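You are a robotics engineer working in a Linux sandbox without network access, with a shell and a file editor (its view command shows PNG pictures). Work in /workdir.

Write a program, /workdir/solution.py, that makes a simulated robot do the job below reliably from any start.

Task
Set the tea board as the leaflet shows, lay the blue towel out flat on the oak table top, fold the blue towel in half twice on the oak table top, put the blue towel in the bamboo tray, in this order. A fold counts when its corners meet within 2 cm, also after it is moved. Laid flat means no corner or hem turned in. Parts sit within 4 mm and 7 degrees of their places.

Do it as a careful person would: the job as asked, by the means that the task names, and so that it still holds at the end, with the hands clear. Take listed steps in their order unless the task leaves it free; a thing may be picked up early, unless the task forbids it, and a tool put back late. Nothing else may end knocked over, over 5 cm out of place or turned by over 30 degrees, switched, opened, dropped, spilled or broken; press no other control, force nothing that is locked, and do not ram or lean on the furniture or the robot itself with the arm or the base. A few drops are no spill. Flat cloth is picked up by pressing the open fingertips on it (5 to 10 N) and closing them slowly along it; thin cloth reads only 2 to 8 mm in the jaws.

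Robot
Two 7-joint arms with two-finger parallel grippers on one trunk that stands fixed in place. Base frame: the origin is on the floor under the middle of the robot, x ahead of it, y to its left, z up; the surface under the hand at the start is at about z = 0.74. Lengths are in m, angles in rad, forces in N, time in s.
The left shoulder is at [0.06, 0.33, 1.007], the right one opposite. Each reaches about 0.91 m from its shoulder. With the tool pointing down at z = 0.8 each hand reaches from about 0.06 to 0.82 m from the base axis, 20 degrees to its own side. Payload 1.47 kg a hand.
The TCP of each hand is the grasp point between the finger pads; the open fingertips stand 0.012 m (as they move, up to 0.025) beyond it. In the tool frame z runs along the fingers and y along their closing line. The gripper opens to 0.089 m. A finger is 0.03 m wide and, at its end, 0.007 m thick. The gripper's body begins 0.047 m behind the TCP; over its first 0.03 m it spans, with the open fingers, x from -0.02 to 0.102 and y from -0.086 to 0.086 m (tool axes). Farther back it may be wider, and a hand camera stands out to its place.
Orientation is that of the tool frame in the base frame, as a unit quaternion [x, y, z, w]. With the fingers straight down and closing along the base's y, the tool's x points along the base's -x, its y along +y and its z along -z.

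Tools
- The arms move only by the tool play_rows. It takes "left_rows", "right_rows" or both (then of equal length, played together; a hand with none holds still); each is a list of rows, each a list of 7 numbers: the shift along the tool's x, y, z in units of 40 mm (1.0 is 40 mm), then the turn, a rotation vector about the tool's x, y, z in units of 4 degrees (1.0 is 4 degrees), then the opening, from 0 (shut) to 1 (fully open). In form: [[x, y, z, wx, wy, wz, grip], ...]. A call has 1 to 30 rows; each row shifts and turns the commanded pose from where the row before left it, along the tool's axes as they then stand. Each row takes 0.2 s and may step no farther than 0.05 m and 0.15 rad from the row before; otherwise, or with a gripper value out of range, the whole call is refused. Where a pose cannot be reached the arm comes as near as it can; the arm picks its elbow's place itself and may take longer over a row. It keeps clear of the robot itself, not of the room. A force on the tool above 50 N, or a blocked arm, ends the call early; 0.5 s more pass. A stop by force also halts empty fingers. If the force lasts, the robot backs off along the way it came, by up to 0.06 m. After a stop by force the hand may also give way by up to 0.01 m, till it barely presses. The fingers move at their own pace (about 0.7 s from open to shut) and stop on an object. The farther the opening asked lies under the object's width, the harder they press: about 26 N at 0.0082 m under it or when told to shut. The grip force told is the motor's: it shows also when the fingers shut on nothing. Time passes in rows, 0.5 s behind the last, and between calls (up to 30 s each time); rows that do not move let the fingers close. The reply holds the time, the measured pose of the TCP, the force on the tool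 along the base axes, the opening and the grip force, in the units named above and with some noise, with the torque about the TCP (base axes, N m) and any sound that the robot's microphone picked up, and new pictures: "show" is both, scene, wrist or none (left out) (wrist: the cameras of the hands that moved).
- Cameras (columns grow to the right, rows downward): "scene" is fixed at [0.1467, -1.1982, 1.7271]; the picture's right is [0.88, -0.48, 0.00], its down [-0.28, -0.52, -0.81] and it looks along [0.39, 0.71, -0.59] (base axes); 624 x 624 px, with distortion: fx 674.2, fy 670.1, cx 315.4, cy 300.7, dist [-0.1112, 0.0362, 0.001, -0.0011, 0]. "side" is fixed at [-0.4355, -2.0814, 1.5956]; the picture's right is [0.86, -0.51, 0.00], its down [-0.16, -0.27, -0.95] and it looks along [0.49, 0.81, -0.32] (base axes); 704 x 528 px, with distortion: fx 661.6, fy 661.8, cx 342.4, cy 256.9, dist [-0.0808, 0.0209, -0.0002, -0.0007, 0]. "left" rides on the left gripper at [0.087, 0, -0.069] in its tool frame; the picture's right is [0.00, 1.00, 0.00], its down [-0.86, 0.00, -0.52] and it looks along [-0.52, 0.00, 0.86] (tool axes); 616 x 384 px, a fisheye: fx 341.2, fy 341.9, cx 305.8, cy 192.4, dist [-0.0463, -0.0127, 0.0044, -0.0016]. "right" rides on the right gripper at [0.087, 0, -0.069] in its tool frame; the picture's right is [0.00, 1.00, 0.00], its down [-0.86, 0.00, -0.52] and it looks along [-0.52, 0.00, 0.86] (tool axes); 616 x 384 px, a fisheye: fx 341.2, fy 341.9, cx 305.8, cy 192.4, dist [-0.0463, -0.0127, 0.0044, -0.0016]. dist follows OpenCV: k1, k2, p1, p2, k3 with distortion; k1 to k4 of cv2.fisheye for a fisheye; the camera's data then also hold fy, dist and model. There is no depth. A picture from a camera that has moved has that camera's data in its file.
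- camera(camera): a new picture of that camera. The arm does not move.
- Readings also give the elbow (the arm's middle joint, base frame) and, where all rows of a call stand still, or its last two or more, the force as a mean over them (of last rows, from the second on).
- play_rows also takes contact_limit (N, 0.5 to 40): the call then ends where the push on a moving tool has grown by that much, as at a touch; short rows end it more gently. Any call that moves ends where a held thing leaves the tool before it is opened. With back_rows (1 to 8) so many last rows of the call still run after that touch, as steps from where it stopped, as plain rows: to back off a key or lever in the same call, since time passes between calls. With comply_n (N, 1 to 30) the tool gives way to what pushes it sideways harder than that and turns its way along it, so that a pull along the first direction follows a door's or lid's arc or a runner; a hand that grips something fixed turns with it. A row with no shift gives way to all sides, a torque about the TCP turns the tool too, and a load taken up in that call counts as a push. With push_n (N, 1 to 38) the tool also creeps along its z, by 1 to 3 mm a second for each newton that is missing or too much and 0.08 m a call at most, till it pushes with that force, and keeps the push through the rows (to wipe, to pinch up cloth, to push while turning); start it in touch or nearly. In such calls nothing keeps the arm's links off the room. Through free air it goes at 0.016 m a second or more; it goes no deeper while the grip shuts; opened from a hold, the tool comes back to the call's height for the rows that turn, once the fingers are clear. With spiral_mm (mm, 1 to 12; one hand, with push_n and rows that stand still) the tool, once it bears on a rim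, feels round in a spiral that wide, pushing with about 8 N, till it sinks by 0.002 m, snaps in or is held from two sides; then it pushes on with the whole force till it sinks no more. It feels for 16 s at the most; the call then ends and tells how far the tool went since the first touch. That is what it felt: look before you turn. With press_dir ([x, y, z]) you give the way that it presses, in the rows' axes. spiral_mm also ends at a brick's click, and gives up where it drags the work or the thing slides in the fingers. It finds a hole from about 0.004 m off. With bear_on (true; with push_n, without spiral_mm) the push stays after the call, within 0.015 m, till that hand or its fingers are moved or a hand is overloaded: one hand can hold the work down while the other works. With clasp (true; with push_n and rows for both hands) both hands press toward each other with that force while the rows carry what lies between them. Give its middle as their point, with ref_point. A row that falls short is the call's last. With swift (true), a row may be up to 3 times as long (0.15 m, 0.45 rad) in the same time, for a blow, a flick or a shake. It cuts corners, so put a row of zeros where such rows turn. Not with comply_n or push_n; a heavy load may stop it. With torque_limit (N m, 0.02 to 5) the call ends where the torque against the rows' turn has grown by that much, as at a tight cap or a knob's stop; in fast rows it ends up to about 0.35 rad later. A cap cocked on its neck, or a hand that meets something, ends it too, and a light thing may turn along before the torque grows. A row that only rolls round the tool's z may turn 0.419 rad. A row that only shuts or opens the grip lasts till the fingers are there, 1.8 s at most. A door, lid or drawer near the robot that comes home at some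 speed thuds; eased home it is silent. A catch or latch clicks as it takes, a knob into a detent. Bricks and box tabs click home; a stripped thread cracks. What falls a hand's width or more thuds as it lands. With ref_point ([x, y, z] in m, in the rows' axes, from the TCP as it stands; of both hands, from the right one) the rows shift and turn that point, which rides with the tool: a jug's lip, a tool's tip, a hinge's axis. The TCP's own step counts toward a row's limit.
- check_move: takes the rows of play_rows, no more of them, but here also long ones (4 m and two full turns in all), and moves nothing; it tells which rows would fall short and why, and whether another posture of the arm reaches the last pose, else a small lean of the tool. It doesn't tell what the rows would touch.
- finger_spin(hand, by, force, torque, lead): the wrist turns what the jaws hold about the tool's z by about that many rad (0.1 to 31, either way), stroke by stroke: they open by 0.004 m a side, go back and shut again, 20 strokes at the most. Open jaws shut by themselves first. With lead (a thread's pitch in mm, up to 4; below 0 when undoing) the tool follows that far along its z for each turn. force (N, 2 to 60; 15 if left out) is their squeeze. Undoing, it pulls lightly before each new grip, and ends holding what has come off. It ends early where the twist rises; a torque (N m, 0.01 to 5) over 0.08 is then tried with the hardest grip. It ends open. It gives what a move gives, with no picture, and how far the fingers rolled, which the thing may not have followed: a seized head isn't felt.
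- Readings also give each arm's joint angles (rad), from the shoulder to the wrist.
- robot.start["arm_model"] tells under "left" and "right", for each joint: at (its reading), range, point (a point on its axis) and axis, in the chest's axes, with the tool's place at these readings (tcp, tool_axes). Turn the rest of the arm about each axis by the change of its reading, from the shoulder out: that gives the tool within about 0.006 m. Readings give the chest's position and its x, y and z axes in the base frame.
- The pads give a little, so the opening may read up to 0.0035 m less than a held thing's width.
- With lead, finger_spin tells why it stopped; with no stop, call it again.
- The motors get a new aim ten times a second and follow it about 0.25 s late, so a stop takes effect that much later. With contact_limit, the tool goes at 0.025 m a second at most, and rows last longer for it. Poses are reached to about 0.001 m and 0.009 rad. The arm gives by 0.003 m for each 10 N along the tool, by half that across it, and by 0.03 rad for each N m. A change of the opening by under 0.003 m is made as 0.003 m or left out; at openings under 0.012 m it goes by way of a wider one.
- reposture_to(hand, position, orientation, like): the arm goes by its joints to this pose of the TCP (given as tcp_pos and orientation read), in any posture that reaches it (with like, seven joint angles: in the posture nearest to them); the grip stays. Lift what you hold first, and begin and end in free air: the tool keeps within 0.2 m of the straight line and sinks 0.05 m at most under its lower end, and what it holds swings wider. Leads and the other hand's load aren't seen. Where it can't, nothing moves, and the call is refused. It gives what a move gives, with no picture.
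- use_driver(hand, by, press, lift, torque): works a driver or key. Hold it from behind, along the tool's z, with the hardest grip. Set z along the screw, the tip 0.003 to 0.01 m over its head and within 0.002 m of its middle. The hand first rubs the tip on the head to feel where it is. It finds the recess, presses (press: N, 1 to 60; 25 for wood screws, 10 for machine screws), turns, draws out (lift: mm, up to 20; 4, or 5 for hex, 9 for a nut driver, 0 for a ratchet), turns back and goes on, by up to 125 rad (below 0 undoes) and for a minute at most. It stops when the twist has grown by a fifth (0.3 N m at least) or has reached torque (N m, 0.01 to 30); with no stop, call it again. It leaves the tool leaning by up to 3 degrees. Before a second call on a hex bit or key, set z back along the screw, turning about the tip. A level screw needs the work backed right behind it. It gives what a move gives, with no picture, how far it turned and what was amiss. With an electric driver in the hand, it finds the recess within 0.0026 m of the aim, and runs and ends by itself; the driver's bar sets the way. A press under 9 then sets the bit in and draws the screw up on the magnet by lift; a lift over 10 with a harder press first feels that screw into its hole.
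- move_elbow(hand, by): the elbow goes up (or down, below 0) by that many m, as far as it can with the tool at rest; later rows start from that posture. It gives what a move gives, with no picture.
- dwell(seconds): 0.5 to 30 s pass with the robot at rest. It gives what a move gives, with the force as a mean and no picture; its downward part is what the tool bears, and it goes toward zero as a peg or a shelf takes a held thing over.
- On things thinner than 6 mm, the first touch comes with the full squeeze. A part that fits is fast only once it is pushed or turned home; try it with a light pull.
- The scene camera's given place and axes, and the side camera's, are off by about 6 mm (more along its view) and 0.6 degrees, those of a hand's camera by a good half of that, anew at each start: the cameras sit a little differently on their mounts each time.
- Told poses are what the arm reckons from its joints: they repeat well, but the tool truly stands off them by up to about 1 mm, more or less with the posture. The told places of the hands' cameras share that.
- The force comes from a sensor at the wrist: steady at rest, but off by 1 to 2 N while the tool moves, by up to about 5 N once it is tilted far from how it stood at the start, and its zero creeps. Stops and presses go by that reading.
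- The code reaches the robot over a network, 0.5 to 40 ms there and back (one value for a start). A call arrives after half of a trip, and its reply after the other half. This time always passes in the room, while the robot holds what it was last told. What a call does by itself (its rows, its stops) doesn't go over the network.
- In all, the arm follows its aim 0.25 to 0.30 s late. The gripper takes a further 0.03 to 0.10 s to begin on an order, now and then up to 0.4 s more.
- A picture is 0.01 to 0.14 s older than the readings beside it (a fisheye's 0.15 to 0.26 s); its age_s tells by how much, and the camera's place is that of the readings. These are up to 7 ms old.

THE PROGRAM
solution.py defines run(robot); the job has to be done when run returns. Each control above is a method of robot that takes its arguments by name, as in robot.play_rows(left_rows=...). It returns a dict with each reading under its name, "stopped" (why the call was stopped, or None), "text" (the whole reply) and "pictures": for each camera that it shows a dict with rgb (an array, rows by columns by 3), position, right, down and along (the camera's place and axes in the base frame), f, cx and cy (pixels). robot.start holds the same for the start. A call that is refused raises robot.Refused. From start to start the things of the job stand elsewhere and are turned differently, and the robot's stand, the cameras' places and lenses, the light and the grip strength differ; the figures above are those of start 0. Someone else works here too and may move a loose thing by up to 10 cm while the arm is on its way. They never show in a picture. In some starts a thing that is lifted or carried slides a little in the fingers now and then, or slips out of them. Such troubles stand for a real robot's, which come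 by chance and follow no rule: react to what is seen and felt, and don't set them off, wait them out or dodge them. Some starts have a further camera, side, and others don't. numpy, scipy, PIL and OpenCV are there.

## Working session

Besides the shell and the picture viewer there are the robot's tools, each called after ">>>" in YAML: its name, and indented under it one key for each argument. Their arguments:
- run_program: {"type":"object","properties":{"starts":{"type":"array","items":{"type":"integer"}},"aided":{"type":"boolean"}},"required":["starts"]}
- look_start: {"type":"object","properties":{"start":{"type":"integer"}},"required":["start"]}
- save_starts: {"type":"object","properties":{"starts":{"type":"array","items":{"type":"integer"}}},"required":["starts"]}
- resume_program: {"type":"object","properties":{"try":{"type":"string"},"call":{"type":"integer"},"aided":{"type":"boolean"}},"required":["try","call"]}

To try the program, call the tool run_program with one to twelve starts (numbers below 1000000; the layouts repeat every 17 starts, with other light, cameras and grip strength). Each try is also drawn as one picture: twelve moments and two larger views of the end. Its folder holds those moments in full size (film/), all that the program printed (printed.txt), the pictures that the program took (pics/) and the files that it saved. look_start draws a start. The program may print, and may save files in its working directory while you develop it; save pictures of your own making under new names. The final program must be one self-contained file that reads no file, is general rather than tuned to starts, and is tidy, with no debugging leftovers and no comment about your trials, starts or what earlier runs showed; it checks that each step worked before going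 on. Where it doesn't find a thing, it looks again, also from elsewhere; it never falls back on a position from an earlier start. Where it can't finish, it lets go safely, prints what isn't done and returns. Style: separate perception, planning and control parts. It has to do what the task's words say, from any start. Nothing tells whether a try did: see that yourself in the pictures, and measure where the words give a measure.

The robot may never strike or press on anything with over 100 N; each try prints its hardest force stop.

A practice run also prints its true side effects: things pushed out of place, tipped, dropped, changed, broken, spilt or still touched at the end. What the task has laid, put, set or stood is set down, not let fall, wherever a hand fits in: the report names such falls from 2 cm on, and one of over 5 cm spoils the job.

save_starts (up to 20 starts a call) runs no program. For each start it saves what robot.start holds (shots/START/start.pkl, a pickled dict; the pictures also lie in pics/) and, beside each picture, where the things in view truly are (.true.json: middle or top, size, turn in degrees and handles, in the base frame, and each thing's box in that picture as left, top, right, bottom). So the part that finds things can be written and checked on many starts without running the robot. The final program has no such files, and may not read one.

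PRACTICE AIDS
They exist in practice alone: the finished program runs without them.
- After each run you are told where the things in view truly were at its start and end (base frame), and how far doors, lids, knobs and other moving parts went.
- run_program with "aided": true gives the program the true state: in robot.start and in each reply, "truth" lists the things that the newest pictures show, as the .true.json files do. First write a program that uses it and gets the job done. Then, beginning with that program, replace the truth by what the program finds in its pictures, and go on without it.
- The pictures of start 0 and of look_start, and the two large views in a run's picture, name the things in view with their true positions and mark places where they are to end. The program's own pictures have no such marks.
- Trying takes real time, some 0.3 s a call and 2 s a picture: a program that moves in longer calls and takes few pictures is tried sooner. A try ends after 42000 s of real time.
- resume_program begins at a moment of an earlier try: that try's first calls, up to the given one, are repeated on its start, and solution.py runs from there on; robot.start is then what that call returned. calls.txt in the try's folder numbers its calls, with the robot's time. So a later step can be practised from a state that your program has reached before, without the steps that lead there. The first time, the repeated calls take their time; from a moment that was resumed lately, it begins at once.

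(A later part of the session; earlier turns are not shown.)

```bash
cd /workdir && cat parts/44_cloth_plan.py
```

```text
# ---------------------------------------------------------------- planning: handling the towel

TIP = finger_reach(0.0)
NEAREST = 0.22              # that a hand on the table should come to its shoulder


@dataclass
class Hold:
    """Where the open fingertips land: to either side of a point, along a way. With a tilt the
    hand leans, so that the finger behind bears too when it lands beside the cloth. With creep it
    moves on while it shuts, so that the finger ahead stays where it is and pins the cloth."""
    point: np.ndarray
    way: float
    opening: float
    tilt: float = 0.0
    push: float = 7.0
    creep: float = 0.0

    def pose(self, yaw, z):
        pose = Pose(at(self.point, z), yaw, self.tilt * heading(self.way))
        return pose.shifted(-finger_reach(self.opening) * pose.axes[:, 2])


def edge_hold(point, inward, depth):
    """One finger lands on the table beside the outline, the other at some depth within it."""
    return Hold(point + (depth - 0.012) / 2 * heading(inward), inward, depth + 0.012, 0.03)


@dataclass
class Lay:
    """A place for cloth of some length, and the way along which the hands drag it there."""
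    length: float
    middle: np.ndarray = field(default_factory=lambda: np.zeros(2))
    way: float = 0.0
    merit: float = 0.0

    HELD = 0.028            # of the length, in and beyond the jaws
    SLIDE = 0.075           # how far the lower hem is dragged
    ONWARD = 0.024          # how far the hands go on along the table afterward
    DESCENT = ((0.0, 0.028), (0.028, 0.0), (0.078, -0.012), (0.133, -0.032))    # way made, and the lower hem's height

    def track(self):
        """The way of the fingertips, or of the point between them, with heights over the table.
        It sinks slowly while the lower hem touches down, so that this trails and isn't tucked under."""
        free, last = self.length - self.HELD, self.length / 2 - self.HELD
        stops = [(last - free - self.SLIDE + made, free + height) for made, height in self.DESCENT]
        return np.array([at(self.middle + ahead * heading(self.way), height)
                         for ahead, height in stops + [(last - 0.024, 0.05), (last, 0.014)]])

    def leans(self):
        return [np.zeros(2)] * len(self.track())

    def lowest(self, hand):
        """How high over the table a hand's fingertips have to stay."""
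        return 0.0

    def across(self):
        """From the right hand to the left one."""
        side = left_of(heading(self.way))
        return side if side[1] > 0 else -side

    def ends(self, hand, hands, z):
        """Where one of the hands has its fingertips at first, and at the very last."""
        aside = self.across() * math.copysign(SIDE / 2 - 0.03, SHOULDER[hand][1]) * (len(hands) == 2)
        places = self.track()[[0, -1]]
        return at(places[:, :2] + [aside, aside + self.ONWARD * heading(self.way)], z + places[:, 2].clip(self.lowest(hand)))


@dataclass
class Grasp:
    """Holds for one hand or both, the yaws to take them at, and how far the hands turn afterward."""
    holds: dict
    yaws: dict
    turn: float
    merit: float


class Surroundings:
    """The bare table that the towel may lie on, the things that the hands must keep clear of,
    and the places that a hand has failed to get to."""

    def __init__(self, table, board, tray, clutter, z, barred):
        self.z, self.barred, self.tray = z, barred, tray
        rim, outs = tray.rim(41)
        self.clutter = np.vstack([clutter] + [at(rim + side * 0.003 * outs, z + TRAY_RIM) for side in (-1, 1)])
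        self.inland = table.inland()
        on_board = np.all(abs(turned(MAP_GRID - board.middle[:2], -board.yaw)) < BOARD_SIZE / 2, -1)
        free = table.surface() & (self.inland > 0.005) & ~on_board & (tray.beyond(MAP_GRID) > 0.003)
        self.room = (ndimage.distance_transform_edt(free) - ndimage.distance_transform_edt(~free) - 0.5) * MAP_STEP

    def room_at(self, points):
        """How far points are from anything but bare table."""
        return self.room[map_cells(points)]

    def inland_at(self, points):
        return self.inland[map_cells(points)]

    def is_barred(self, hand, hold):
        """Whether the hand has failed to get there, or might pinch the tray's wall through the cloth."""
        swept = hold.point + np.linspace(-0.5, 0.5, 9)[:, None] * hold.opening * heading(hold.way)
        return (abs(self.tray.beyond(swept)).min() < 0.02
                or any(hand == other and norm(hold.point - place) < 0.02 for other, place in self.barred))


def tips_pose(place, yaw, lean):
    """The pose with the shut fingertips at a place."""
    pose = Pose(place, yaw, np.asarray(lean))
    return pose.shifted(-TIP * pose.axes[:, 2])


def fingertips_at(hand, place, yaw, lean=(0.0, 0.0)):
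    """The same, leaning outward if the arm needs that."""
    outward = unit(place[:2] - SHOULDER[hand][:2])
    for angle in np.arange(0.0, 1.2, 0.05):
        pose = tips_pose(place, yaw, lean + outward * angle)
        if arm_stretch(hand, pose) < EASY_STRETCH + 0.03 * (place[2] < 0.8):
            break
    return pose


def closing_line(pose, way):
    """The level line that a hand's fingers close along, in the sense nearer to a way."""
    line = unit(at(pose.axes[:, 1], 0.0))
    return line * np.sign(line[:2] @ heading(way))


def hand_points(pose, opening):
    """Points all over a hand, as clutter for the other one."""
    shares = np.array(list(itertools.product((0, 0.5, 1), (0, 1), (0, 0.5, 1))))
    local = np.vstack([low + shares * (high - low) for low, high in hand_boxes(opening)])
    return pose.p + np.vstack([local, local * [1, -1, 1]]) @ pose.axes.T


def arms_apart(places):
    """How far the right arm stays to the right of the left hand, and the left arm to the left of the right one."""
    gaps = []
    for hand, side in (("right", 1), ("left", -1)):
        arm, other = places[hand] - SHOULDER[hand][:2], places[OTHER[hand]] - SHOULDER[hand][:2]
        beyond = other @ unit(arm) > norm(arm)
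        gaps.append(norm(other - arm) if beyond else side * other @ left_of(unit(arm)))
    return min(gaps)


def plan_lay(around, hands, lay, width, ways):
    """The lay at its best place and along the best of the ways; or None. With no width, the cloth
    hangs from a tip. It stays over the table all the while, in case it slips."""
    half, along = lay.length / 2, np.linspace(0, 1, 7)[:, None]
    edge = np.array([[half, 0], [half, width / 2], [-half, width / 2], [-half, 0]] if width else
                    [[half, 0], [half, 0.03], [-0.3 * half, 0.11], [-half, 0.02]])
    shape = np.vstack([a + along * (b - a) for a, b in zip(edge, edge[1:])])
    shape = np.vstack([shape, shape * [1, -1], shape * [1, 0]])
    slid = shape[shape[:, 0] < -0.9 * half] - [lay.SLIDE, 0.0]
    middles = MAP_GRID[::2][around.room[::2] > 0.07]

    def merits(way):
        hung = middles[:, None] + turned(slid, way)
        room = np.hstack([around.room_at(middles[:, None] + turned(shape, way)), around.room_at(hung) + 0.03])
        merit = (-10 * np.mean(np.maximum(0.05 - room, 0) ** 2, 1) / 0.05 - 4 * np.maximum(0.008 - room.min(1), 0)
                 - np.maximum(0.05 - around.inland_at(hung).min(1), 0) - 0.02 * abs(math.sin(way)) * (len(hands) == 2))
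        for hand in SHOULDER:
            merit -= 0.5 * (np.linalg.norm(middles - SHOULDER[hand][:2], axis=1) - 0.62).clip(0)
        for hand in hands:
            ends = replace(lay, way=way).ends(hand, hands, 0.0)
            for place, limit in zip(ends, (0.66 - 0.5 * (lay.length - SIDE), 0.67)):
                reach = np.linalg.norm(middles + place[:2] - SHOULDER[hand][:2], axis=1)
                merit -= np.maximum(reach - limit, NEAREST - reach).clip(0) + 0.02 * reach / len(hands)
        return merit

    def hands_fit(placed):
        return all(max(hand_room(fingertips_at(hand, placed.ends(hand, hands, around.z)[1], placed.way + side),
                                 0.04, around.clutter) for side in (-math.pi / 2, math.pi / 2)) > 0.009 for hand in hands)

    table = np.array([merits(way) for way in ways])
    ranked = zip(*np.unravel_index(np.argsort(-table, axis=None)[:3000:6], table.shape))
    return next(filter(hands_fit, (replace(lay, middle=middles[j], way=ways[i], merit=table[i, j]) for i, j in ranked)), None)


def plan_grasp(holds, around, yaws_now, turn=0.0, lay=None):
    """The best yaws for holds, such that the hands still fit when they have turned by turn and
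    stand at the end of the lay. The merit is the least room; None if there is none."""
    def options(hand):
        hold, found = holds[hand], []
        for yaw in wrap(hold.way + math.pi / 2, math.pi) + math.pi * np.arange(-3, 4):
            first = last = hold.pose(yaw, around.z)
            if lay:
                last = fingertips_at(hand, lay.ends(hand, holds, around.z)[1], yaw + turn, lay.leans()[-1])
            if wrist_allows(hand, first) and wrist_allows(hand, last) and not around.is_barred(hand, hold):
                room = min(3 * hand_room(first, hold.opening, around.clutter) - 0.009,
                           3 * hand_room(last, 0.03, around.clutter) - 0.009,
                           FULL_STRETCH - arm_stretch(hand, first), norm(hold.point - SHOULDER[hand][:2]) - NEAREST + 0.02)
                found.append((first, last, room))
        return found

    best = None
    for choice in itertools.product(*map(options, holds)):
        room = min(0.03, *(room for _, _, room in choice))
        if len(choice) == 2:
            opening = max(hold.opening for hold in holds.values())
            room = min(room, *(hand_room(choice[0][k], opening, hand_points(choice[1][k], opening)) - 0.012 for k in (0, 1)))
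        yaws = {hand: first.yaw for hand, (first, _, _) in zip(holds, choice)}
        merit = room - 0.0005 * sum(abs(yaws[hand] - yaws_now[hand]) for hand in holds)
        if room > 0 and (best is None or merit > best.merit):
            best = Grasp(holds, yaws, turn, merit)
    return best


# ---------------------------------------------------------------- planning: spreading the towel

def hold_at(cloth, index, depth):
    return edge_hold(cloth.outline[index], angle_of(cloth.inward[index]), depth)


def corner_holds(cloth, corner, side, depth):
    """Holds on one side of a corner (0 is the counterclockwise one), each with its worth."""
    inward = angle_of(corner.sides[side]) + (math.pi / 2, -math.pi / 2)[side]
    for inset, worth in ((0.022, 1.0), (0.036, 0.7), (0.052, 0.4)):
        distances = np.linalg.norm(cloth.outline - corner.point - (inset + 0.4 * corner.missing) * corner.sides[side], axis=1)
        index = np.argmin(distances)
        if inset < 0.03 or (distances[index] < 0.005 and cloth.inward[index] @ heading(inward) > 0.92):
            yield edge_hold(cloth.outline[index], inward, depth), worth


def hold_pairs(cloth, depth):
    """Pairs of holds as (worth, hold, hold, whether both are at corners). Hung from the two ends
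    of a hem the towel comes flat; from a corner and another place it shows that corner's neighbour."""
    def is_direct(first, last):
        way = cloth.stretch(first, last)
        return len(way) * cloth.PACE < 1.15 * norm(cloth.outline[way[0]] - cloth.outline[way[-1]]) + 0.02

    straight = np.exp(-(ndimage.maximum_filter1d(abs(cloth.bends(7)), 11, mode="wrap") / 0.7) ** 2)
    for a, b in itertools.permutations(cloth.corners, 2):
        apart, direct = norm(a.point - b.point), is_direct(a.index, b.index)
        if 0.14 < apart < SIDE + 0.02:
            worth = a.chance * b.chance * (1.0 if direct else 0.55) * min(1.0, 0.2 + 3 * apart)
            for (first, x), (second, y) in itertools.product(corner_holds(cloth, a, 0, depth), corner_holds(cloth, b, 1, depth)):
                yield worth * x * y, first, second, direct and apart > SIDE - 0.04
    for corner, side in itertools.product(cloth.corners, (0, 1)):
        for index in range(0, len(cloth.outline), 6):
            ends = (corner.index, index) if side == 0 else (index, corner.index)
            way, apart = cloth.stretch(*ends), norm(cloth.outline[index] - corner.point)
            if 0.14 < apart < SIDE and len(way) < 0.55 * len(cloth.outline):
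                on_hem = cloth.hem[way].mean() * cloth.hem[index] * is_direct(*ends)
                worth = (corner.chance * straight[index] * (0.08 + 0.14 * cloth.level[index] + 1.5 * apart * on_hem)
                         * min(1.0, 0.3 / (len(way) * cloth.PACE)))
                for first, x in corner_holds(cloth, corner, side, depth):
                    yield worth * x, first, hold_at(cloth, index, depth), False


def plan_two_hand_spread(cloth, around, yaws_now, depth):
    """A grasp and a lay that drags the cloth after the hands without turning it over; or None."""
    lays, best, best_worth = {}, None, 0.015
    for worth, a, b, whole_hem in sorted(hold_pairs(cloth, depth), key=lambda pair: -pair[0])[:150]:
        for right, left in ((a, b), (b, a)):
            across = left.point - right.point
            if worth <= best_worth or unit(across)[1] < -0.35 or arms_apart({"left": left.point, "right": right.point}) < 0.115:
                continue
            way = 0.0 if (cloth.middle - right.point) @ left_of(across) > 0 else math.pi
            if (way, whole_hem) not in lays:
                lays[way, whole_hem] = plan_lay(around, list(SHOULDER), Lay(SIDE if whole_hem else SIDE + 0.04), SIDE,
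                                                way + np.radians(np.arange(-20, 21, 5)))
            lay = lays[way, whole_hem]
            if lay is None:
                continue
            turn = wrap(angle_of(lay.across()) - angle_of(across))
            grasp = plan_grasp({"right": right, "left": left}, around, yaws_now, turn, lay)
            merit = grasp and worth * (0.85 + 5 * grasp.merit) * (1 - 0.1 * abs(turn)) * math.exp(2 * lay.merit)
            if grasp and merit > best_worth:
                best, best_worth = (grasp, lay), merit
    return best


def plan_turn(hand, hold, facing, lay, around, yaws_now):
    """A grasp for one hand, which then turns what faces one way into the way of the lay; or None."""
    turn = wrap(lay.way - facing)
    grasps = [plan_grasp({hand: hold}, around, yaws_now, choice, lay) for choice in (turn, turn - math.copysign(2 * math.pi, turn))]
    return max(filter(None, grasps), key=lambda grasp: grasp.merit - 0.003 * abs(grasp.turn), default=None)


def best_plan(plans):
    return max((plan for plan in plans if plan[0]), default=None,
               key=lambda plan: plan[0].merit + plan[1].merit - 0.004 * abs(plan[0].turn))


def plan_tip_lay(around, hand):
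    return plan_lay(around, [hand], Lay(1.3 * SIDE), 0.0, np.radians(np.arange(0, 360, 15)))


def plan_hanging(holds, around, yaws_now, middle):
    """A grasp for one hand at the worthiest hold that it can take, and a lay; or None."""
    lays = {hand: plan_tip_lay(around, hand) for hand in SHOULDER}
    for _, hold in sorted(holds, key=lambda entry: -entry[0]):
        plan = best_plan((plan_turn(hand, hold, angle_of(hold.point - middle), lay, around, yaws_now), lay)
                         for hand, lay in lays.items() if lay)
        if plan:
            return plan
    return None


def plan_one_hand_spread(cloth, around, yaws_now, depth):
    """Like plan_two_hand_spread, for one hand: hung from one tip, all of the cloth comes loose."""
    holds = [(worth * (0.2 + corner.chance + max(0.0, corner.sides[0] @ corner.sides[1])), hold)
             for corner in cloth.corners for side in (0, 1) for hold, worth in corner_holds(cloth, corner, side, depth)]
    holds += [(0.1 * cloth.level[index], hold_at(cloth, index, depth)) for index in range(0, len(cloth.outline), 12)]
    return plan_hanging(holds, around, yaws_now, cloth.middle)


def plan_unfold(open_side, cloth, around, yaws_now, opening):
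    """The same for a towel that lies in layers, which are thought to be loose toward open_side.
    A small pinch on top of them takes only the uppermost."""
    holds = [(unit(corner.point - cloth.middle) @ heading(open_side),
              Hold(corner.point + 0.042 * unit(corner.sides.sum(0)), angle_of(side), opening))
             for corner in cloth.corners for side in corner.sides]
    holds += [(-1.0, Hold(cloth.middle + 0.01 * way, angle_of(way), opening)) for way in spokes(6)]
    return plan_hanging(holds, around, yaws_now, cloth.middle)


def corner_strokes(frame, leeway):
    """Strokes out along the diagonal at the corners that look short."""
    inwards = [unit(frame.corners.mean(0) - corner) for corner in frame.corners]
    return [Hold(corner + 0.048 * inward, angle_of(inward), 0.08)
            for corner, inward, gap in zip(frame.corners, inwards, frame.gaps) if gap > leeway]


def hem_strokes(cloth, way, leeway):
    """Strokes across the hem that faces a way, where that looks short; the shortest place first."""
    found = []
    for share in np.linspace(0.15, 0.85, 8):
        near, far = cloth.frame.between(cloth.frame.facing(way), share)
        line = near + np.linspace(-0.015, 0.03, 46)[:, None] * unit(far - near)
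        point = line[np.argmax(cloth.at(cloth.mask * 1.0, line) > 0.5)]
        found.append((SIDE - norm(far - point) - 0.004 * abs(share - 0.5), Hold(point, angle_of(far - near), 0.05)))
    return [stroke for short, stroke in sorted(found, key=lambda entry: -entry[0]) if short > leeway]


def plan_stroke(stroke, around, yaws_now):
    grasps = [plan_grasp({hand: stroke}, around, yaws_now) for hand in SHOULDER]
    return max(filter(None, grasps), default=None,
               key=lambda grasp: grasp.merit - 0.05 * norm(stroke.point - SHOULDER[next(iter(grasp.holds))][:2]))


# ---------------------------------------------------------------- planning: folding and stowing
# For the first fold the towel's middle line is pinched up, so that the halves hang side by side. They are
# laid down with one end on the tray's rim, where a finger gets under both layers to turn that end over.

@dataclass
class Wall:
    """A place on a side of the tray: its outer foot, and a way from there into the tray."""
    foot: np.ndarray
    way: float

    def places(self, *stops):
        """Places by how far they are past the wall and over the table."""
        return np.array([at(self.foot + past * heading(self.way), height) for past, height in stops])


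def tray_walls(tray):
    return [Wall(tray.middle - (TRAY_HALF + 0.0025) * heading(way), way) for way in tray.yaw + np.arange(4) * math.pi / 2]


def wall_toward(tray, place):
    return max(tray_walls(tray), key=lambda wall: heading(wall.way) @ (tray.middle - place))


@dataclass
class FoldLay(Lay):
    """The lay of the first fold, along a wall. The fingers point back along the cloth at its end,
    and all the way if the arms would be cramped otherwise."""
    wall: Wall = None
    first_lean: float = 0.0

    OVER = 0.03             # how far the towel's end lies past the wall
    ONWARD = 0.0
    DESCENT = ((0.0, 0.045), (0.02, 0.022), (0.055, 0.009), (0.085, 0.0), (0.12, -0.013), (0.147, -0.034))
    LEANS = (0.0, 0.0, 0.0, 0.0, 0.0, 0.12, 0.42, 0.6)

    def leans(self):
        return [-max(lean, self.first_lean) * heading(self.way) for lean in self.LEANS]

    def rim_hand(self):
        return "left" if self.across() @ heading(self.wall.way) > 0 else "right"

    def lowest(self, hand):
        return (TRAY_RIM + 0.017) * (hand == self.rim_hand())


@dataclass
class Flip(Wall):
    """The second fold. The once folded towel lies along the way, from far before the wall to over past it."""
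    far: float
    over: float
    yaw: float = 0.0
    last_lean: float = 0.7

    LEAN, OPENING = 0.7, 0.06           # of the hand as it scoops
    OVERSHOOT = 0.009                   # the upper half falls short by some of this when it is let go, and when it is moved

    def scoop_poses(self, z):
        """The hand's way down into the tray, under the towel's end and up with it; and its pose once it has shut."""
        def pose(tip, opening):
            leaning = Pose(tip + z * UP, self.yaw, -self.LEAN * heading(self.way))
            across = at(-heading(self.way) * math.cos(self.LEAN), math.sin(self.LEAN))
            return leaning.shifted(opening / 2 * across - finger_reach(opening) * leaning.axes[:, 2])

        tips = self.places((self.over + 0.042, 0.07), (self.over + 0.029, 0.022), (self.over + 0.027, 0.013),
                           (0.022, 0.013), (0.012, 0.02), (0.005, 0.029))
        return [pose(tip, self.OPENING) for tip in tips], pose(tips[-1], 0.004)

    def arc(self):
        """The fingertips' way over to the far end, and the hand's leans on it."""
        end = self.over - 0.005 - self.far - self.OVERSHOOT
        stops = ((0.234, 0.065), (0.197, 0.1), (0.145, 0.115), (0.088, 0.105), (0.036, 0.07), (0.007, 0.035), (0.0, 0.016))
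        leans = [-0.55, -0.25] + [share * self.last_lean for share in (0.15, 0.65, 0.93, 1.0, 1.0)]
        return self.places(*[(end + short, height) for short, height in stops]), [lean * heading(self.way) for lean in leans]

    def fitted(self, hand, around):
        """With the yaw and the greatest last lean that leave the hand room and the arm reach; and the least of those."""
        def room(flip):
            (way, leans), first = flip.arc(), flip.scoop_poses(around.z)[0][0]
            poses = [first] + [tips_pose(place + around.z * UP, flip.yaw, lean) for place, lean in zip(way, leans)]
            away = poses[-1].shifted(at(-0.03 * heading(self.way), 0.018))
            if not all(wrist_allows(hand, pose) for pose in poses):
                return -1.0
            return min(hand_room(away, 0.03, around.clutter), *(FULL_STRETCH - arm_stretch(hand, pose) for pose in poses))

        flips = [replace(self, yaw=yaw, last_lean=lean) for lean in (0.7, 0.6, 0.5, 0.4, 0.25)
                 for yaw in wrap(self.way + math.pi / 2, math.pi) + math.pi * np.arange(-2, 3)]
        best = max(flips, key=lambda flip: min(room(flip), 0.008) + 0.002 * flip.last_lean)
        return best, room(best)


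def plan_fold_lay(around):
    """The best lay for the first fold that leads away from the robot."""
    def rated(wall, way, shift):
        foot = wall.foot + shift * heading(way)
        lay = FoldLay(SIDE / 2, foot + (FoldLay.OVER - SIDE / 2) * heading(wall.way), way, wall=wall)
        lying = foot + turned(plane_grid((FoldLay.OVER - SIDE, -SIDE / 4), (-0.03, SIDE / 4 + 0.001), SIDE / 12), wall.way)
        first, last = np.transpose([[norm((end - SHOULDER[hand])[:2]) for end in lay.ends(hand, SHOULDER, 0.0)] for hand in SHOULDER])
        flip, room = Flip(foot, wall.way, SIDE - FoldLay.OVER, FoldLay.OVER).fitted(lay.rim_hand(), around)
        lacks = (around.room_at(lying).min() - 0.012, around.room_at(lying - lay.SLIDE * heading(way)).min() + 0.01,
                 room - 0.008, 0.7 - last.max(), 0.2 * (first.min() - 0.18))
        return replace(lay, merit=4 * np.minimum(lacks, 0).sum() + 0.04 * flip.last_lean - 0.2 * abs(shift - 0.025),
                       first_lean=float(np.clip((NEAREST + 0.02 - first.min()) / 0.25, 0.0, 0.4)))

    return max((rated(wall, wall.way + side, shift) for wall in tray_walls(around.tray) for side in (-math.pi / 2, math.pi / 2)
                for shift in np.arange(-0.005, 0.046, 0.01) if math.cos(wall.way + side) > 0.6), key=lambda lay: lay.merit)


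def plan_first_fold(cloth, around, yaws_now):
    """A grasp on both ends of a middle line of the flat towel, and a lay; or None."""
    lay, plans = plan_fold_lay(around), []
    for edge in (0, 1):
        lines = [cloth.frame.between(edge, share) for share in (0.085, 0.915)]
        right, left = sorted((Hold(cloth.halfway(a, b), angle_of(b - a), 0.044) for a, b in lines),
                             key=lambda hold: hold.point[1])
        if arms_apart({"left": left.point, "right": right.point}) > 0.13:
            turn = wrap(angle_of(lay.across()) - angle_of(left.point - right.point))
            plans.append((plan_grasp({"right": right, "left": left}, around, yaws_now, turn, lay), lay))
    return best_plan(plans)


def plan_second_fold(cloth, hand, around):
    """The flip for a once folded towel; None unless one end of it lies a little way past a wall."""
    wall = wall_toward(around.tray, cloth.middle)
    near, far = cloth.frame.between(cloth.frame.facing(wall.way), 0.5)
    near = cloth.view.slide_to(at(near, around.z + 0.004), around.z + TRAY_RIM + 0.005)[:2]
    way = angle_of(near - far)
    over = (near - wall.foot) @ heading(wall.way) / max(math.cos(way - wall.way), 0.1)
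    foot = near - over * heading(way)
    if not (0.012 < over < 0.05 and norm(foot - wall.foot) < 0.07 and abs(wrap(way - wall.way)) < 0.3):
        return None
    flip, room = Flip(foot, way, norm(foot - far), over).fitted(hand, around)
    return flip if room > 0 else None


class TrayLay(Lay):
    """The lay that draws the folded towel over a wall, into the middle of the tray."""
    ONWARD = 0.0

    def track(self):
        last = self.length / 2 - self.HELD
        stops = ((-TRAY_HALF - 0.038, 0.04), (-TRAY_HALF + 0.018, 0.042), (last - 0.035, 0.034), (last, TRAY_FLOOR + 0.008))
        return Wall(self.middle, self.way).places(*stops)


def plan_stowing(cloth, hand, fold, around, yaws_now):
    """A grasp on the towel's second fold, which faces a way, and a lay; or None.
    One finger pins all four layers while the other pushes the fold up against it."""
    nose, tail = cloth.frame.between(cloth.frame.facing(fold), 0.5)
    hold = Hold(nose + 0.0175 * unit(tail - nose), angle_of(tail - nose), 0.049, tilt=0.086, push=14.0, creep=0.0185)
    lay = TrayLay(SIDE / 2, around.tray.middle, wall_toward(around.tray, cloth.middle).way)
    grasp = plan_grasp({hand: hold}, around, yaws_now, wrap(lay.way - angle_of(nose - tail)), lay)
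    return grasp and (grasp, lay)
```

```bash
cd /workdir && cat parts/26_cloth_sight.py parts/50_control.py parts/60_station.py
```

```text
# ---------------------------------------------------------------- perception: the towel

SIDE = 0.295
CHECK = SIDE / 6            # from one stripe to the next


@dataclass
class Corner:
    """Where two straight stretches of the outline meet; sides are their ways from there."""
    index: int
    point: np.ndarray
    sides: np.ndarray
    missing: float          # how far the cloth stays short of the point
    chance: float           # that it is one of the towel's own four


@dataclass
class Frame:
    """The four straight edges of a spread or folded towel. Corners go counterclockwise; gaps tell
    how far the cloth stays short of each, and ragged how far the outline strays from the edges."""
    corners: np.ndarray
    gaps: np.ndarray
    ragged: float

    @property
    def sides(self):
        return np.linalg.norm(np.roll(self.corners, -1, 0) - self.corners, axis=1)

    def facing(self, way):
        """The edge that faces a way best; an edge has the number of its first corner."""
        edges = np.roll(self.corners, -1, 0) - self.corners
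        return int(np.argmax(edges @ left_of(heading(way)) / self.sides))

    def between(self, edge, share):
        """The ends of a line from an edge to the opposite one, at a share of that edge's length."""
        a, b, c, d = np.roll(self.corners, -edge, 0)
        return a + share * (b - a), d + share * (c - d)


class Cloth:
    """The towel as one picture shows it, mapped onto the plane of the table."""

    STEP = 0.0015
    PACE = 0.002            # between the points of the outline

    def __init__(self, view, z, near):
        self.view, self.low = view, np.asarray(near[:2]) - 0.36
        self.grid = plane_grid(self.low, self.low + 0.72, self.STEP)
        self.tones, self.seen = view.sample(at(self.grid, z + 0.002))
        blue = ndimage.binary_opening(self.seen & (self.tones[..., 2] < -0.6), np.ones((2, 2)))
        pale = self.seen & (self.tones[..., 2] < -0.25) & (ndimage.distance_transform_edt(~blue) * self.STEP < 0.012)
        self.mask = ndimage.binary_fill_holes(biggest_patch(ndimage.binary_opening(pale, np.ones((3, 3)))))
        self.area = self.mask.sum() * self.STEP ** 2
        self.found = self.area > 0.003
        self.whole = self.found and bool(self.seen[ndimage.binary_dilation(self.mask, np.ones((5, 5)))].all())
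        self.middle = self.grid[self.mask].mean(0) if self.found else np.asarray(near[:2])
        if self.found:
            self.red = self.tones[..., 0] + self.tones[..., 1]
            inside = ndimage.distance_transform_edt(self.mask) * self.STEP > 0.0095
            self.slopes = [ndimage.gaussian_filter(self.red, 1.0, order=order) * inside for order in ((1, 0), (0, 1))]
            self.outline = self._outline()
            self.along = self._chords(-7, 7)
            self.inward = turned(self.along, math.pi / 2)
            self.hem, self.level = self._look_inward()
            self.corners = self._corners()
            self.frame = self._frame()

    def at(self, image, points):
        cells = (np.asarray(points) - self.low) / self.STEP
        return ndimage.map_coordinates(image, np.moveaxis(cells, -1, 0), order=1, mode="nearest")

    def stretch(self, first, last):
        """The indices of the outline from first to last, counterclockwise."""
        return np.arange(first, first + (last - first) % len(self.outline) + 1) % len(self.outline)

    def bends(self, reach):
        """How far the outline turns to the left at each point, judged over reach points to either side."""
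        before, after = self._chords(-reach, 0), self._chords(0, reach)
        return wrap(np.arctan2(after[:, 1], after[:, 0]) - np.arctan2(before[:, 1], before[:, 0]))

    def _chords(self, first, last):
        chords = np.roll(self.outline, -last, 0) - np.roll(self.outline, -first, 0)
        return chords / np.maximum(np.linalg.norm(chords, axis=1, keepdims=True), 1e-9)

    def _outline(self):
        """Evenly spaced points round the cloth, counterclockwise."""
        line = max(cv2.findContours(self.mask.astype(np.uint8), cv2.RETR_EXTERNAL, cv2.CHAIN_APPROX_NONE)[0], key=len)
        line = ndimage.gaussian_filter1d(self.low + line[:, 0, ::-1] * self.STEP, 1.0, axis=0, mode="wrap")
        line = np.vstack([line, line[:1]])
        run = np.append(0, np.cumsum(np.linalg.norm(np.diff(line, axis=0), axis=1)))
        marks = np.arange(0, run[-1], self.PACE)
        return np.stack([np.interp(marks, run, line[:, k]) for k in (0, 1)], -1)

    def _look_inward(self):
        """How much each point of the outline looks like a hem, and how level the cloth lies there.

        The stripes meet a hem squarely and keep a check's width from it; at a fold they don't.
        Level cloth is of a deeper blue than sloping cloth.
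        """
        points = self.outline[:, None] + np.linspace(0.011, 0.034, 9)[:, None] * self.inward[:, None]
        across = sum(self.at(slope, points) * self.inward[:, k:k + 1] for k, slope in enumerate(self.slopes))
        crossings = ndimage.uniform_filter1d((across ** 2).mean(1), 21, mode="wrap")
        depth = ndimage.minimum_filter(ndimage.uniform_filter(self.tones[..., 1] + self.tones[..., 2], 3), 5)
        deepest = np.percentile(depth[self.mask], 10)
        level = np.clip(1 - (self.at(depth, points) - deepest) / 0.35, 0, 1).mean(1)
        return 1 / (1 + (crossings / 0.002) ** 2), ndimage.uniform_filter1d(level, 15, mode="wrap")

    def _corners(self):
        bends, count, corners = self.bends(16), len(self.outline), []
        for i in np.flatnonzero((bends == ndimage.maximum_filter1d(bends, 25, mode="wrap")) & (bends > 0.95)):
            arms = [self.outline[(i + sign * np.arange(6, 23)) % count] for sign in (1, -1)]
            sides = np.array([unit(arm[-5:].mean(0) - arm[:5].mean(0)) for arm in arms])
            angle = math.atan2(sides[1] @ left_of(sides[0]), sides[0] @ sides[1])
            if 0.4 < angle < 2.2:
                first, second = arms[0].mean(0), arms[1].mean(0)
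                point = first + sides[0] * np.linalg.solve(sides.T, second - first)[0]
                missing = np.linalg.norm(self.outline - point, axis=1).min()
                corners.append(Corner(int(i), point, sides, missing, self._chance(point, sides, angle, missing)))
        return corners

    def _chance(self, point, sides, angle, missing):
        """The towel's own corners are square and sharp, stick far out, and are plain blue up to
        the first stripe."""
        patch = point + plane_grid((0, 0), (0.057, 0.057), 0.002) @ sides
        red = self.at(self.red, patch)
        stripe = max(line[21:28].max() - line[6:17].max() for line in (red[:, 5:17].mean(1), red[5:17].mean(0)))
        pattern = np.hypot(*(self.at(slope, patch[5:16, 5:16]) for slope in self.slopes)).mean()
        out = norm(point - self.middle) / np.linalg.norm(self.outline - self.middle, axis=1).max()
        odds = (2.3 * stripe - 1.3 * math.log(pattern + 0.005) - 190 * missing - 2.1 * abs(angle - math.pi / 2)
                + 3.9 * out - 6.8)
        return 1 / (1 + math.exp(-odds))

    def _frame(self):
        """None, unless the cloth is roughly a rectangle."""
        box = cv2.boxPoints(cv2.minAreaRect((self.outline * 1000).astype(np.float32))).astype(float) / 1000
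        box = box if (box[2] - box[1]) @ left_of(box[1] - box[0]) > 0 else box[::-1]
        if self.area < 0.8 * norm(box[1] - box[0]) * norm(box[2] - box[1]):
            return None
        normals, offsets = [], []
        for a, b in zip(box, np.roll(box, -1, 0)):
            inward = left_of(unit(b - a))
            on_edge = (abs((self.outline - (a + b) / 2) @ unit(b - a)) < 0.38 * norm(b - a)) & (self.inward @ inward > 0.6)
            if on_edge.sum() < 10:
                return None
            line = cv2.fitLine(self.outline[on_edge].astype(np.float32), cv2.DIST_L1, 0, 1e-4, 1e-3).ravel().astype(float)
            normals.append(left_of(line[:2]) * np.sign(left_of(line[:2]) @ inward))
            offsets.append(normals[-1] @ line[2:])
        corners = np.array([np.linalg.solve([normals[i - 1], normals[i]], [offsets[i - 1], offsets[i]]) for i in range(4)])
        gaps = np.linalg.norm(self.outline[:, None] - corners, axis=-1).min(0)
        return Frame(corners, gaps, float(abs((self.outline @ np.transpose(normals) - offsets).min(1)).max()))

    def halfway(self, first, last):
        """The middle of the cloth itself between points on opposite hems. It lies at the edge
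        of the middle stripe, on the side of the hem that has a stripe of its own."""
        way, middle = unit(last - first), (first + last) / 2
        band = np.linspace(-0.018, 0.018, 19)[:, None] * left_of(way)
        shifts = np.arange(-0.02, 0.0201, 0.0005)
        teeth = shifts[:, None] + CHECK * np.arange(-1, 2)
        stripes = np.median(self.at(self.red, middle + teeth[..., None, None] * way + band), -1).sum(1)
        stripe = shifts[np.argmax(ndimage.gaussian_filter1d(stripes, 5.0, mode="nearest"))]
        blueness = self.tones[..., 0] - self.tones[..., 2]
        rim = np.arange(0.0, 0.0101, 0.001)[:, None, None] * way
        pale = [np.median(self.at(blueness, end + inward * rim + band), -1).max() for end, inward in ((first, 1), (last, -1))]
        return middle + (stripe + 0.003 * np.sign(pale[1] - pale[0])) * way

    def is_open(self):
        """Whether it lies in one layer, but for creases and curled corners."""
        return bool(self.whole and self.frame and self.area > 0.925 * SIDE ** 2 and self.frame.sides.min() > SIDE - 0.026
                    and self.frame.ragged < 0.017)

    def is_flat(self, leeway=0.0075):
        return (self.is_open() and self.area > 0.97 * SIDE ** 2 and self.frame.sides.min() > SIDE - 1.5 * leeway
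                and max(self.frame.ragged, self.frame.gaps.max()) < leeway)

    def misfit(self, length, width):
        """How far it is from a rectangle of that size. A layer that is out of line adds to the size."""
        if not (self.whole and self.frame):
            return math.inf
        sides = self.frame.sides
        return max(self.frame.ragged / 2, min(abs(sides - np.roll([length, width] * 2, shift)).max() for shift in (0, 1)))

    def moved(self, view, place, radius, z):
        """How far the outline round a place lies from where a closer view shows it."""
        near = np.linalg.norm(self.outline - place, axis=1) < radius
        offsets = np.arange(-0.02, 0.0201, 0.001)
        tones, seen = view.sample(at(self.outline[near, None] + offsets[:, None] * self.inward[near, None], z + 0.002))
        wrong = np.sum(((tones[..., 2] < -0.25) != (offsets > 0)) & seen, 1)[seen.mean(1) > 0.7] * 0.001
        return float(np.percentile(wrong, 65)) if len(wrong) else 0.0

# ---------------------------------------------------------------- control

class Arms:
    """Turns poses into rows, and keeps the newest readings."""

    ROW_TIME = 0.2
    ROW_TURN = 0.145

    def __init__(self, robot):
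        self.robot = robot
        self.reading = robot.start
        self.yaw = {"left": 0.0, "right": 0.0}
        self.grip = {hand: min(1.0, self.opening(hand) / MAX_OPENING) for hand in self.yaw}

    def pose(self, hand):
        axes = Rotation.from_quat(self.reading[hand + "_orientation"]).as_matrix()
        return Pose.from_axes(self.reading[hand + "_tcp_pos"], axes, self.yaw[hand])

    def opening(self, hand):
        return self.reading[hand + "_opening"]

    def force(self, hand):
        return np.array(self.reading[hand + "_force"])

    def move(self, paths, speed=0.22, openings=None, rest=0, **options):
        """Takes the hands through their waypoints together; True if nothing stopped them."""
        tracks = {hand: [self.pose(hand)] for hand in paths}
        for goals in zip(*paths.values()):
            legs = [(tracks[hand][-1], goal) for hand, goal in zip(paths, goals)]
            count = max(self._rows_needed(a, b, speed) for a, b in legs)
            for hand, (a, b) in zip(paths, legs):
                tracks[hand] += [a.toward(b, (i + 1) / count) for i in range(count)]
        for hand, width in (openings or {}).items():
            self.grip[hand] = float(np.clip(width / MAX_OPENING, 0, 1))
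        tracks = {hand: track + track[-1:] * rest for hand, track in tracks.items()}
        grips = {hand: [self.grip[hand]] * (len(track) - 1) for hand, track in tracks.items()}
        return self.play(tracks, grips, **options)

    def go(self, hand, *waypoints, opening=None, **options):
        openings = None if opening is None else {hand: opening}
        return self.move({hand: waypoints}, openings=openings, **options)

    def jaws(self, openings, rows=1, before=0, after=0, shifts=None, **options):
        """Changes the openings evenly over some rows, while the hands rest or move by their shifts."""
        tracks, grips = {}, {}
        for hand, width in openings.items():
            first, last = self.grip[hand], float(np.clip(width / MAX_OPENING, 0, 1))
            shares = np.clip(np.arange(-before, rows + after + 1) / rows, 0, 1)
            grips[hand] = [float(np.clip(first + share * (last - first), 0, 1)) for share in shares[1:]]
            tracks[hand] = [self.pose(hand).shifted(share * (shifts[hand] if shifts else 0.0)) for share in shares]
            self.grip[hand] = last
        return self.play(tracks, grips, **options)

    def play(self, tracks, grips, **options):
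        """Plays tracks of poses. Where an arm falls short, it tries again with its elbow raised."""
        done, total, setbacks = 0, len(next(iter(grips.values()))), 0
        while done < total:
            end = min(done + 30, total)
            rows = {hand + "_rows": [self._row(a, b, grip) for a, b, grip in
                                     zip(track[done:end], track[done + 1:], grips[hand][done:])]
                    for hand, track in tracks.items()}
            unhindered = self._call(self.robot.play_rows, **rows, **options)
            reached = {hand: self._follow(hand, track, done, end) for hand, track in tracks.items()}
            if not unhindered:
                return False
            short = [hand for hand in tracks if hand + " hand out of reach" in self.reading["text"]]
            if short:
                setbacks += 1
                if setbacks > 2:
                    return False
                for hand in short:
                    self.raise_elbow(hand, 0.0)
                end = min(min(reached.values()), total - 1)
                if not self._rejoin({hand: track[end] for hand, track in tracks.items()}):
                    return False
            done = end
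        return True

    def raise_elbow(self, hand, leeway=0.13):
        """Turning the hand makes the elbow drift sideways and down; this brings it back."""
        if abs(self.elbow_outward(hand)) > leeway:
            self._call(self.robot.move_elbow, hand=hand, by=0.25)

    def elbow_outward(self, hand):
        """How far the elbow is beside the line from the shoulder to the wrist, away from the trunk."""
        pose = self.pose(hand)
        wrist = pose.p - 0.247 * pose.axes[:, 2] - SHOULDER[hand]
        elbow = np.array(self.reading[hand + "_elbow"]) - SHOULDER[hand]
        return math.copysign(1, SHOULDER[hand][1]) * elbow[:2] @ left_of(unit(wrist[:2]))

    def wound_up(self, hand):
        return max(abs(angle) for angle in self.reading[hand + "_joint angles"][0:5:2]) > 2.2

    def reposture(self, hand, pose, swing=0.0):
        """Goes to a pose in free air by the joints, into an easy posture."""
        arrived = self._call(self.robot.reposture_to, hand=hand, position=pose.p.tolist(),
                             orientation=Rotation.from_matrix(pose.axes).as_quat().tolist(), like=easy_posture(hand, pose, swing))
        if arrived:
            self.yaw[hand] = pose.yaw
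        return arrived

    def _call(self, control, **arguments):
        """True if a call ran to its end. One that is refused may have been broken off, so the readings are renewed."""
        try:
            self.reading = control(**arguments)
        except self.robot.Refused:
            self.reading = self.robot.dwell(seconds=0.5)
            return False
        return not self.reading["stopped"]

    def _follow(self, hand, track, first, last):
        """The index of the pose that the hand has come to; it also tells the yaw's whole turns."""
        here = self.pose(hand)
        index = min(range(last, first - 1, -1),
                    key=lambda i: norm(track[i].p - here.p) + 0.1 * abs(wrap(track[i].yaw - here.yaw)))
        self.yaw[hand] = track[index].yaw
        return index

    def _rejoin(self, poses):
        rows = {}
        for hand, goal in poses.items():
            steps = [self.pose(hand).toward(goal, t) for t in np.linspace(0, 1, 5)]
            rows[hand + "_rows"] = [self._row(a, b, self.grip[hand]) for a, b in zip(steps, steps[1:])]
        return self._call(self.robot.play_rows, **rows) and "out of reach" not in self.reading["text"]

    def _rows_needed(self, a, b, speed):
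        turn = abs(b.yaw - a.yaw) + norm(b.lean - a.lean)
        return max(1, math.ceil(norm(b.p - a.p) / (speed * self.ROW_TIME) - 0.02), math.ceil(turn / self.ROW_TURN))

    @staticmethod
    def _row(a, b, grip):
        shift = a.axes.T @ (b.p - a.p) / 0.04
        turn = Rotation.from_matrix(a.axes.T @ b.axes).as_rotvec() / math.radians(4)
        return [float(v) for v in (*shift, *turn, grip)]


# ---------------------------------------------------------------- the robot at its table

class Unfinished(Exception):
    """A step that could not be done."""


class Station:
    """The arms, their cameras and what is known of the table."""

    TRAVEL = 0.2            # height over the table at which an empty hand is above everything

    def __init__(self, robot):
        self.robot = robot
        self.arms = Arms(robot)
        self.mounts = {"left": np.zeros(6), "right": np.zeros(6)}
        self.z = 0.74
        self.table = TableMap()

    def view(self, hand):
        picture = self.robot.camera(camera=hand)["pictures"][hand]
        return View(picture, self.arms.pose(hand), self.arms.opening(hand), self.mounts[hand])

    def travel(self, poses, openings=None, rest=0, ceiling=None):
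        """Moves empty hands to poses, by way of a height that clears the things on the table."""
        level = self.z + (ceiling or self.TRAVEL)
        for hand in filter(self.arms.wound_up, poses):
            self.unwind(hand)
        for _ in range(2):
            starts = {hand: self.arms.pose(hand) for hand in poses}
            far = any(norm((pose.p - starts[hand].p)[:2]) > 0.02 or abs(pose.yaw - starts[hand].yaw) > 0.2
                      for hand, pose in poses.items())
            stops = [stop for stop in (starts, poses) if far and min(pose.p[2] for pose in stop.values()) < level - 0.005]
            ways = {hand: [stop[hand].at_height(max(level, stop[hand].p[2])) for stop in stops] + [pose]
                    for hand, pose in poses.items()}
            ways = {hand: [within_reach(hand, pose) for pose in way] for hand, way in ways.items()}
            if self.arms.move(ways, speed=0.24, openings=openings, rest=rest):
                for hand in poses:
                    self.arms.raise_elbow(hand)
                return True
            for hand in poses:
                self.unwind(hand)
        return False

    def unwind(self, hand):
        """Draws an empty hand back into free air and gives its arm an easy posture there."""
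        here, home = self.arms.pose(hand), self.home(hand)
        level, out = max(here.p[2], self.z + self.TRAVEL), (here.p - SHOULDER[hand])[:2]
        if not self.arms.go(hand, within_reach(hand, here.at_height(level))) and norm(out) < 0.36:
            roomier = Pose(at(SHOULDER[hand][:2] + 0.36 * unit(out), self.arms.pose(hand).p[2] + 0.02), home.yaw)
            if self.arms.go(hand, roomier, speed=0.025, contact_limit=4):
                self.arms.go(hand, roomier.at_height(level))
        self.arms.go(hand, replace(self.arms.pose(hand), p=(here.p + home.p) / 2).at_height(home.p[2]))
        self.arms.reposture(hand, home)

    def swing_elbow_out(self, hand):
        """Close to its shoulder, a hand only gets down to the table with the elbow away from the trunk."""
        here = self.arms.pose(hand)
        if norm((here.p - SHOULDER[hand])[:2]) < NEAREST and self.arms.elbow_outward(hand) < 0.02:
            high = here.at_height(self.z + self.TRAVEL)
            if self.arms.go(hand, high) and self.arms.reposture(hand, high, swing=0.45):
                self.arms.go(hand, here, rest=2)

    def home(self, hand, aside=0.0):
        place = np.array([0.36, SHOULDER[hand][1] + math.copysign(aside, SHOULDER[hand][1]), self.z + 0.3])
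        return Pose(place, allowed_yaw(hand, place, self.arms.pose(hand).yaw))

    def look_from(self, hand, pose, opening=None, ceiling=None):
        self.travel({hand: pose}, None if opening is None else {hand: opening}, rest=2, ceiling=ceiling)
        return self.view(hand)
```

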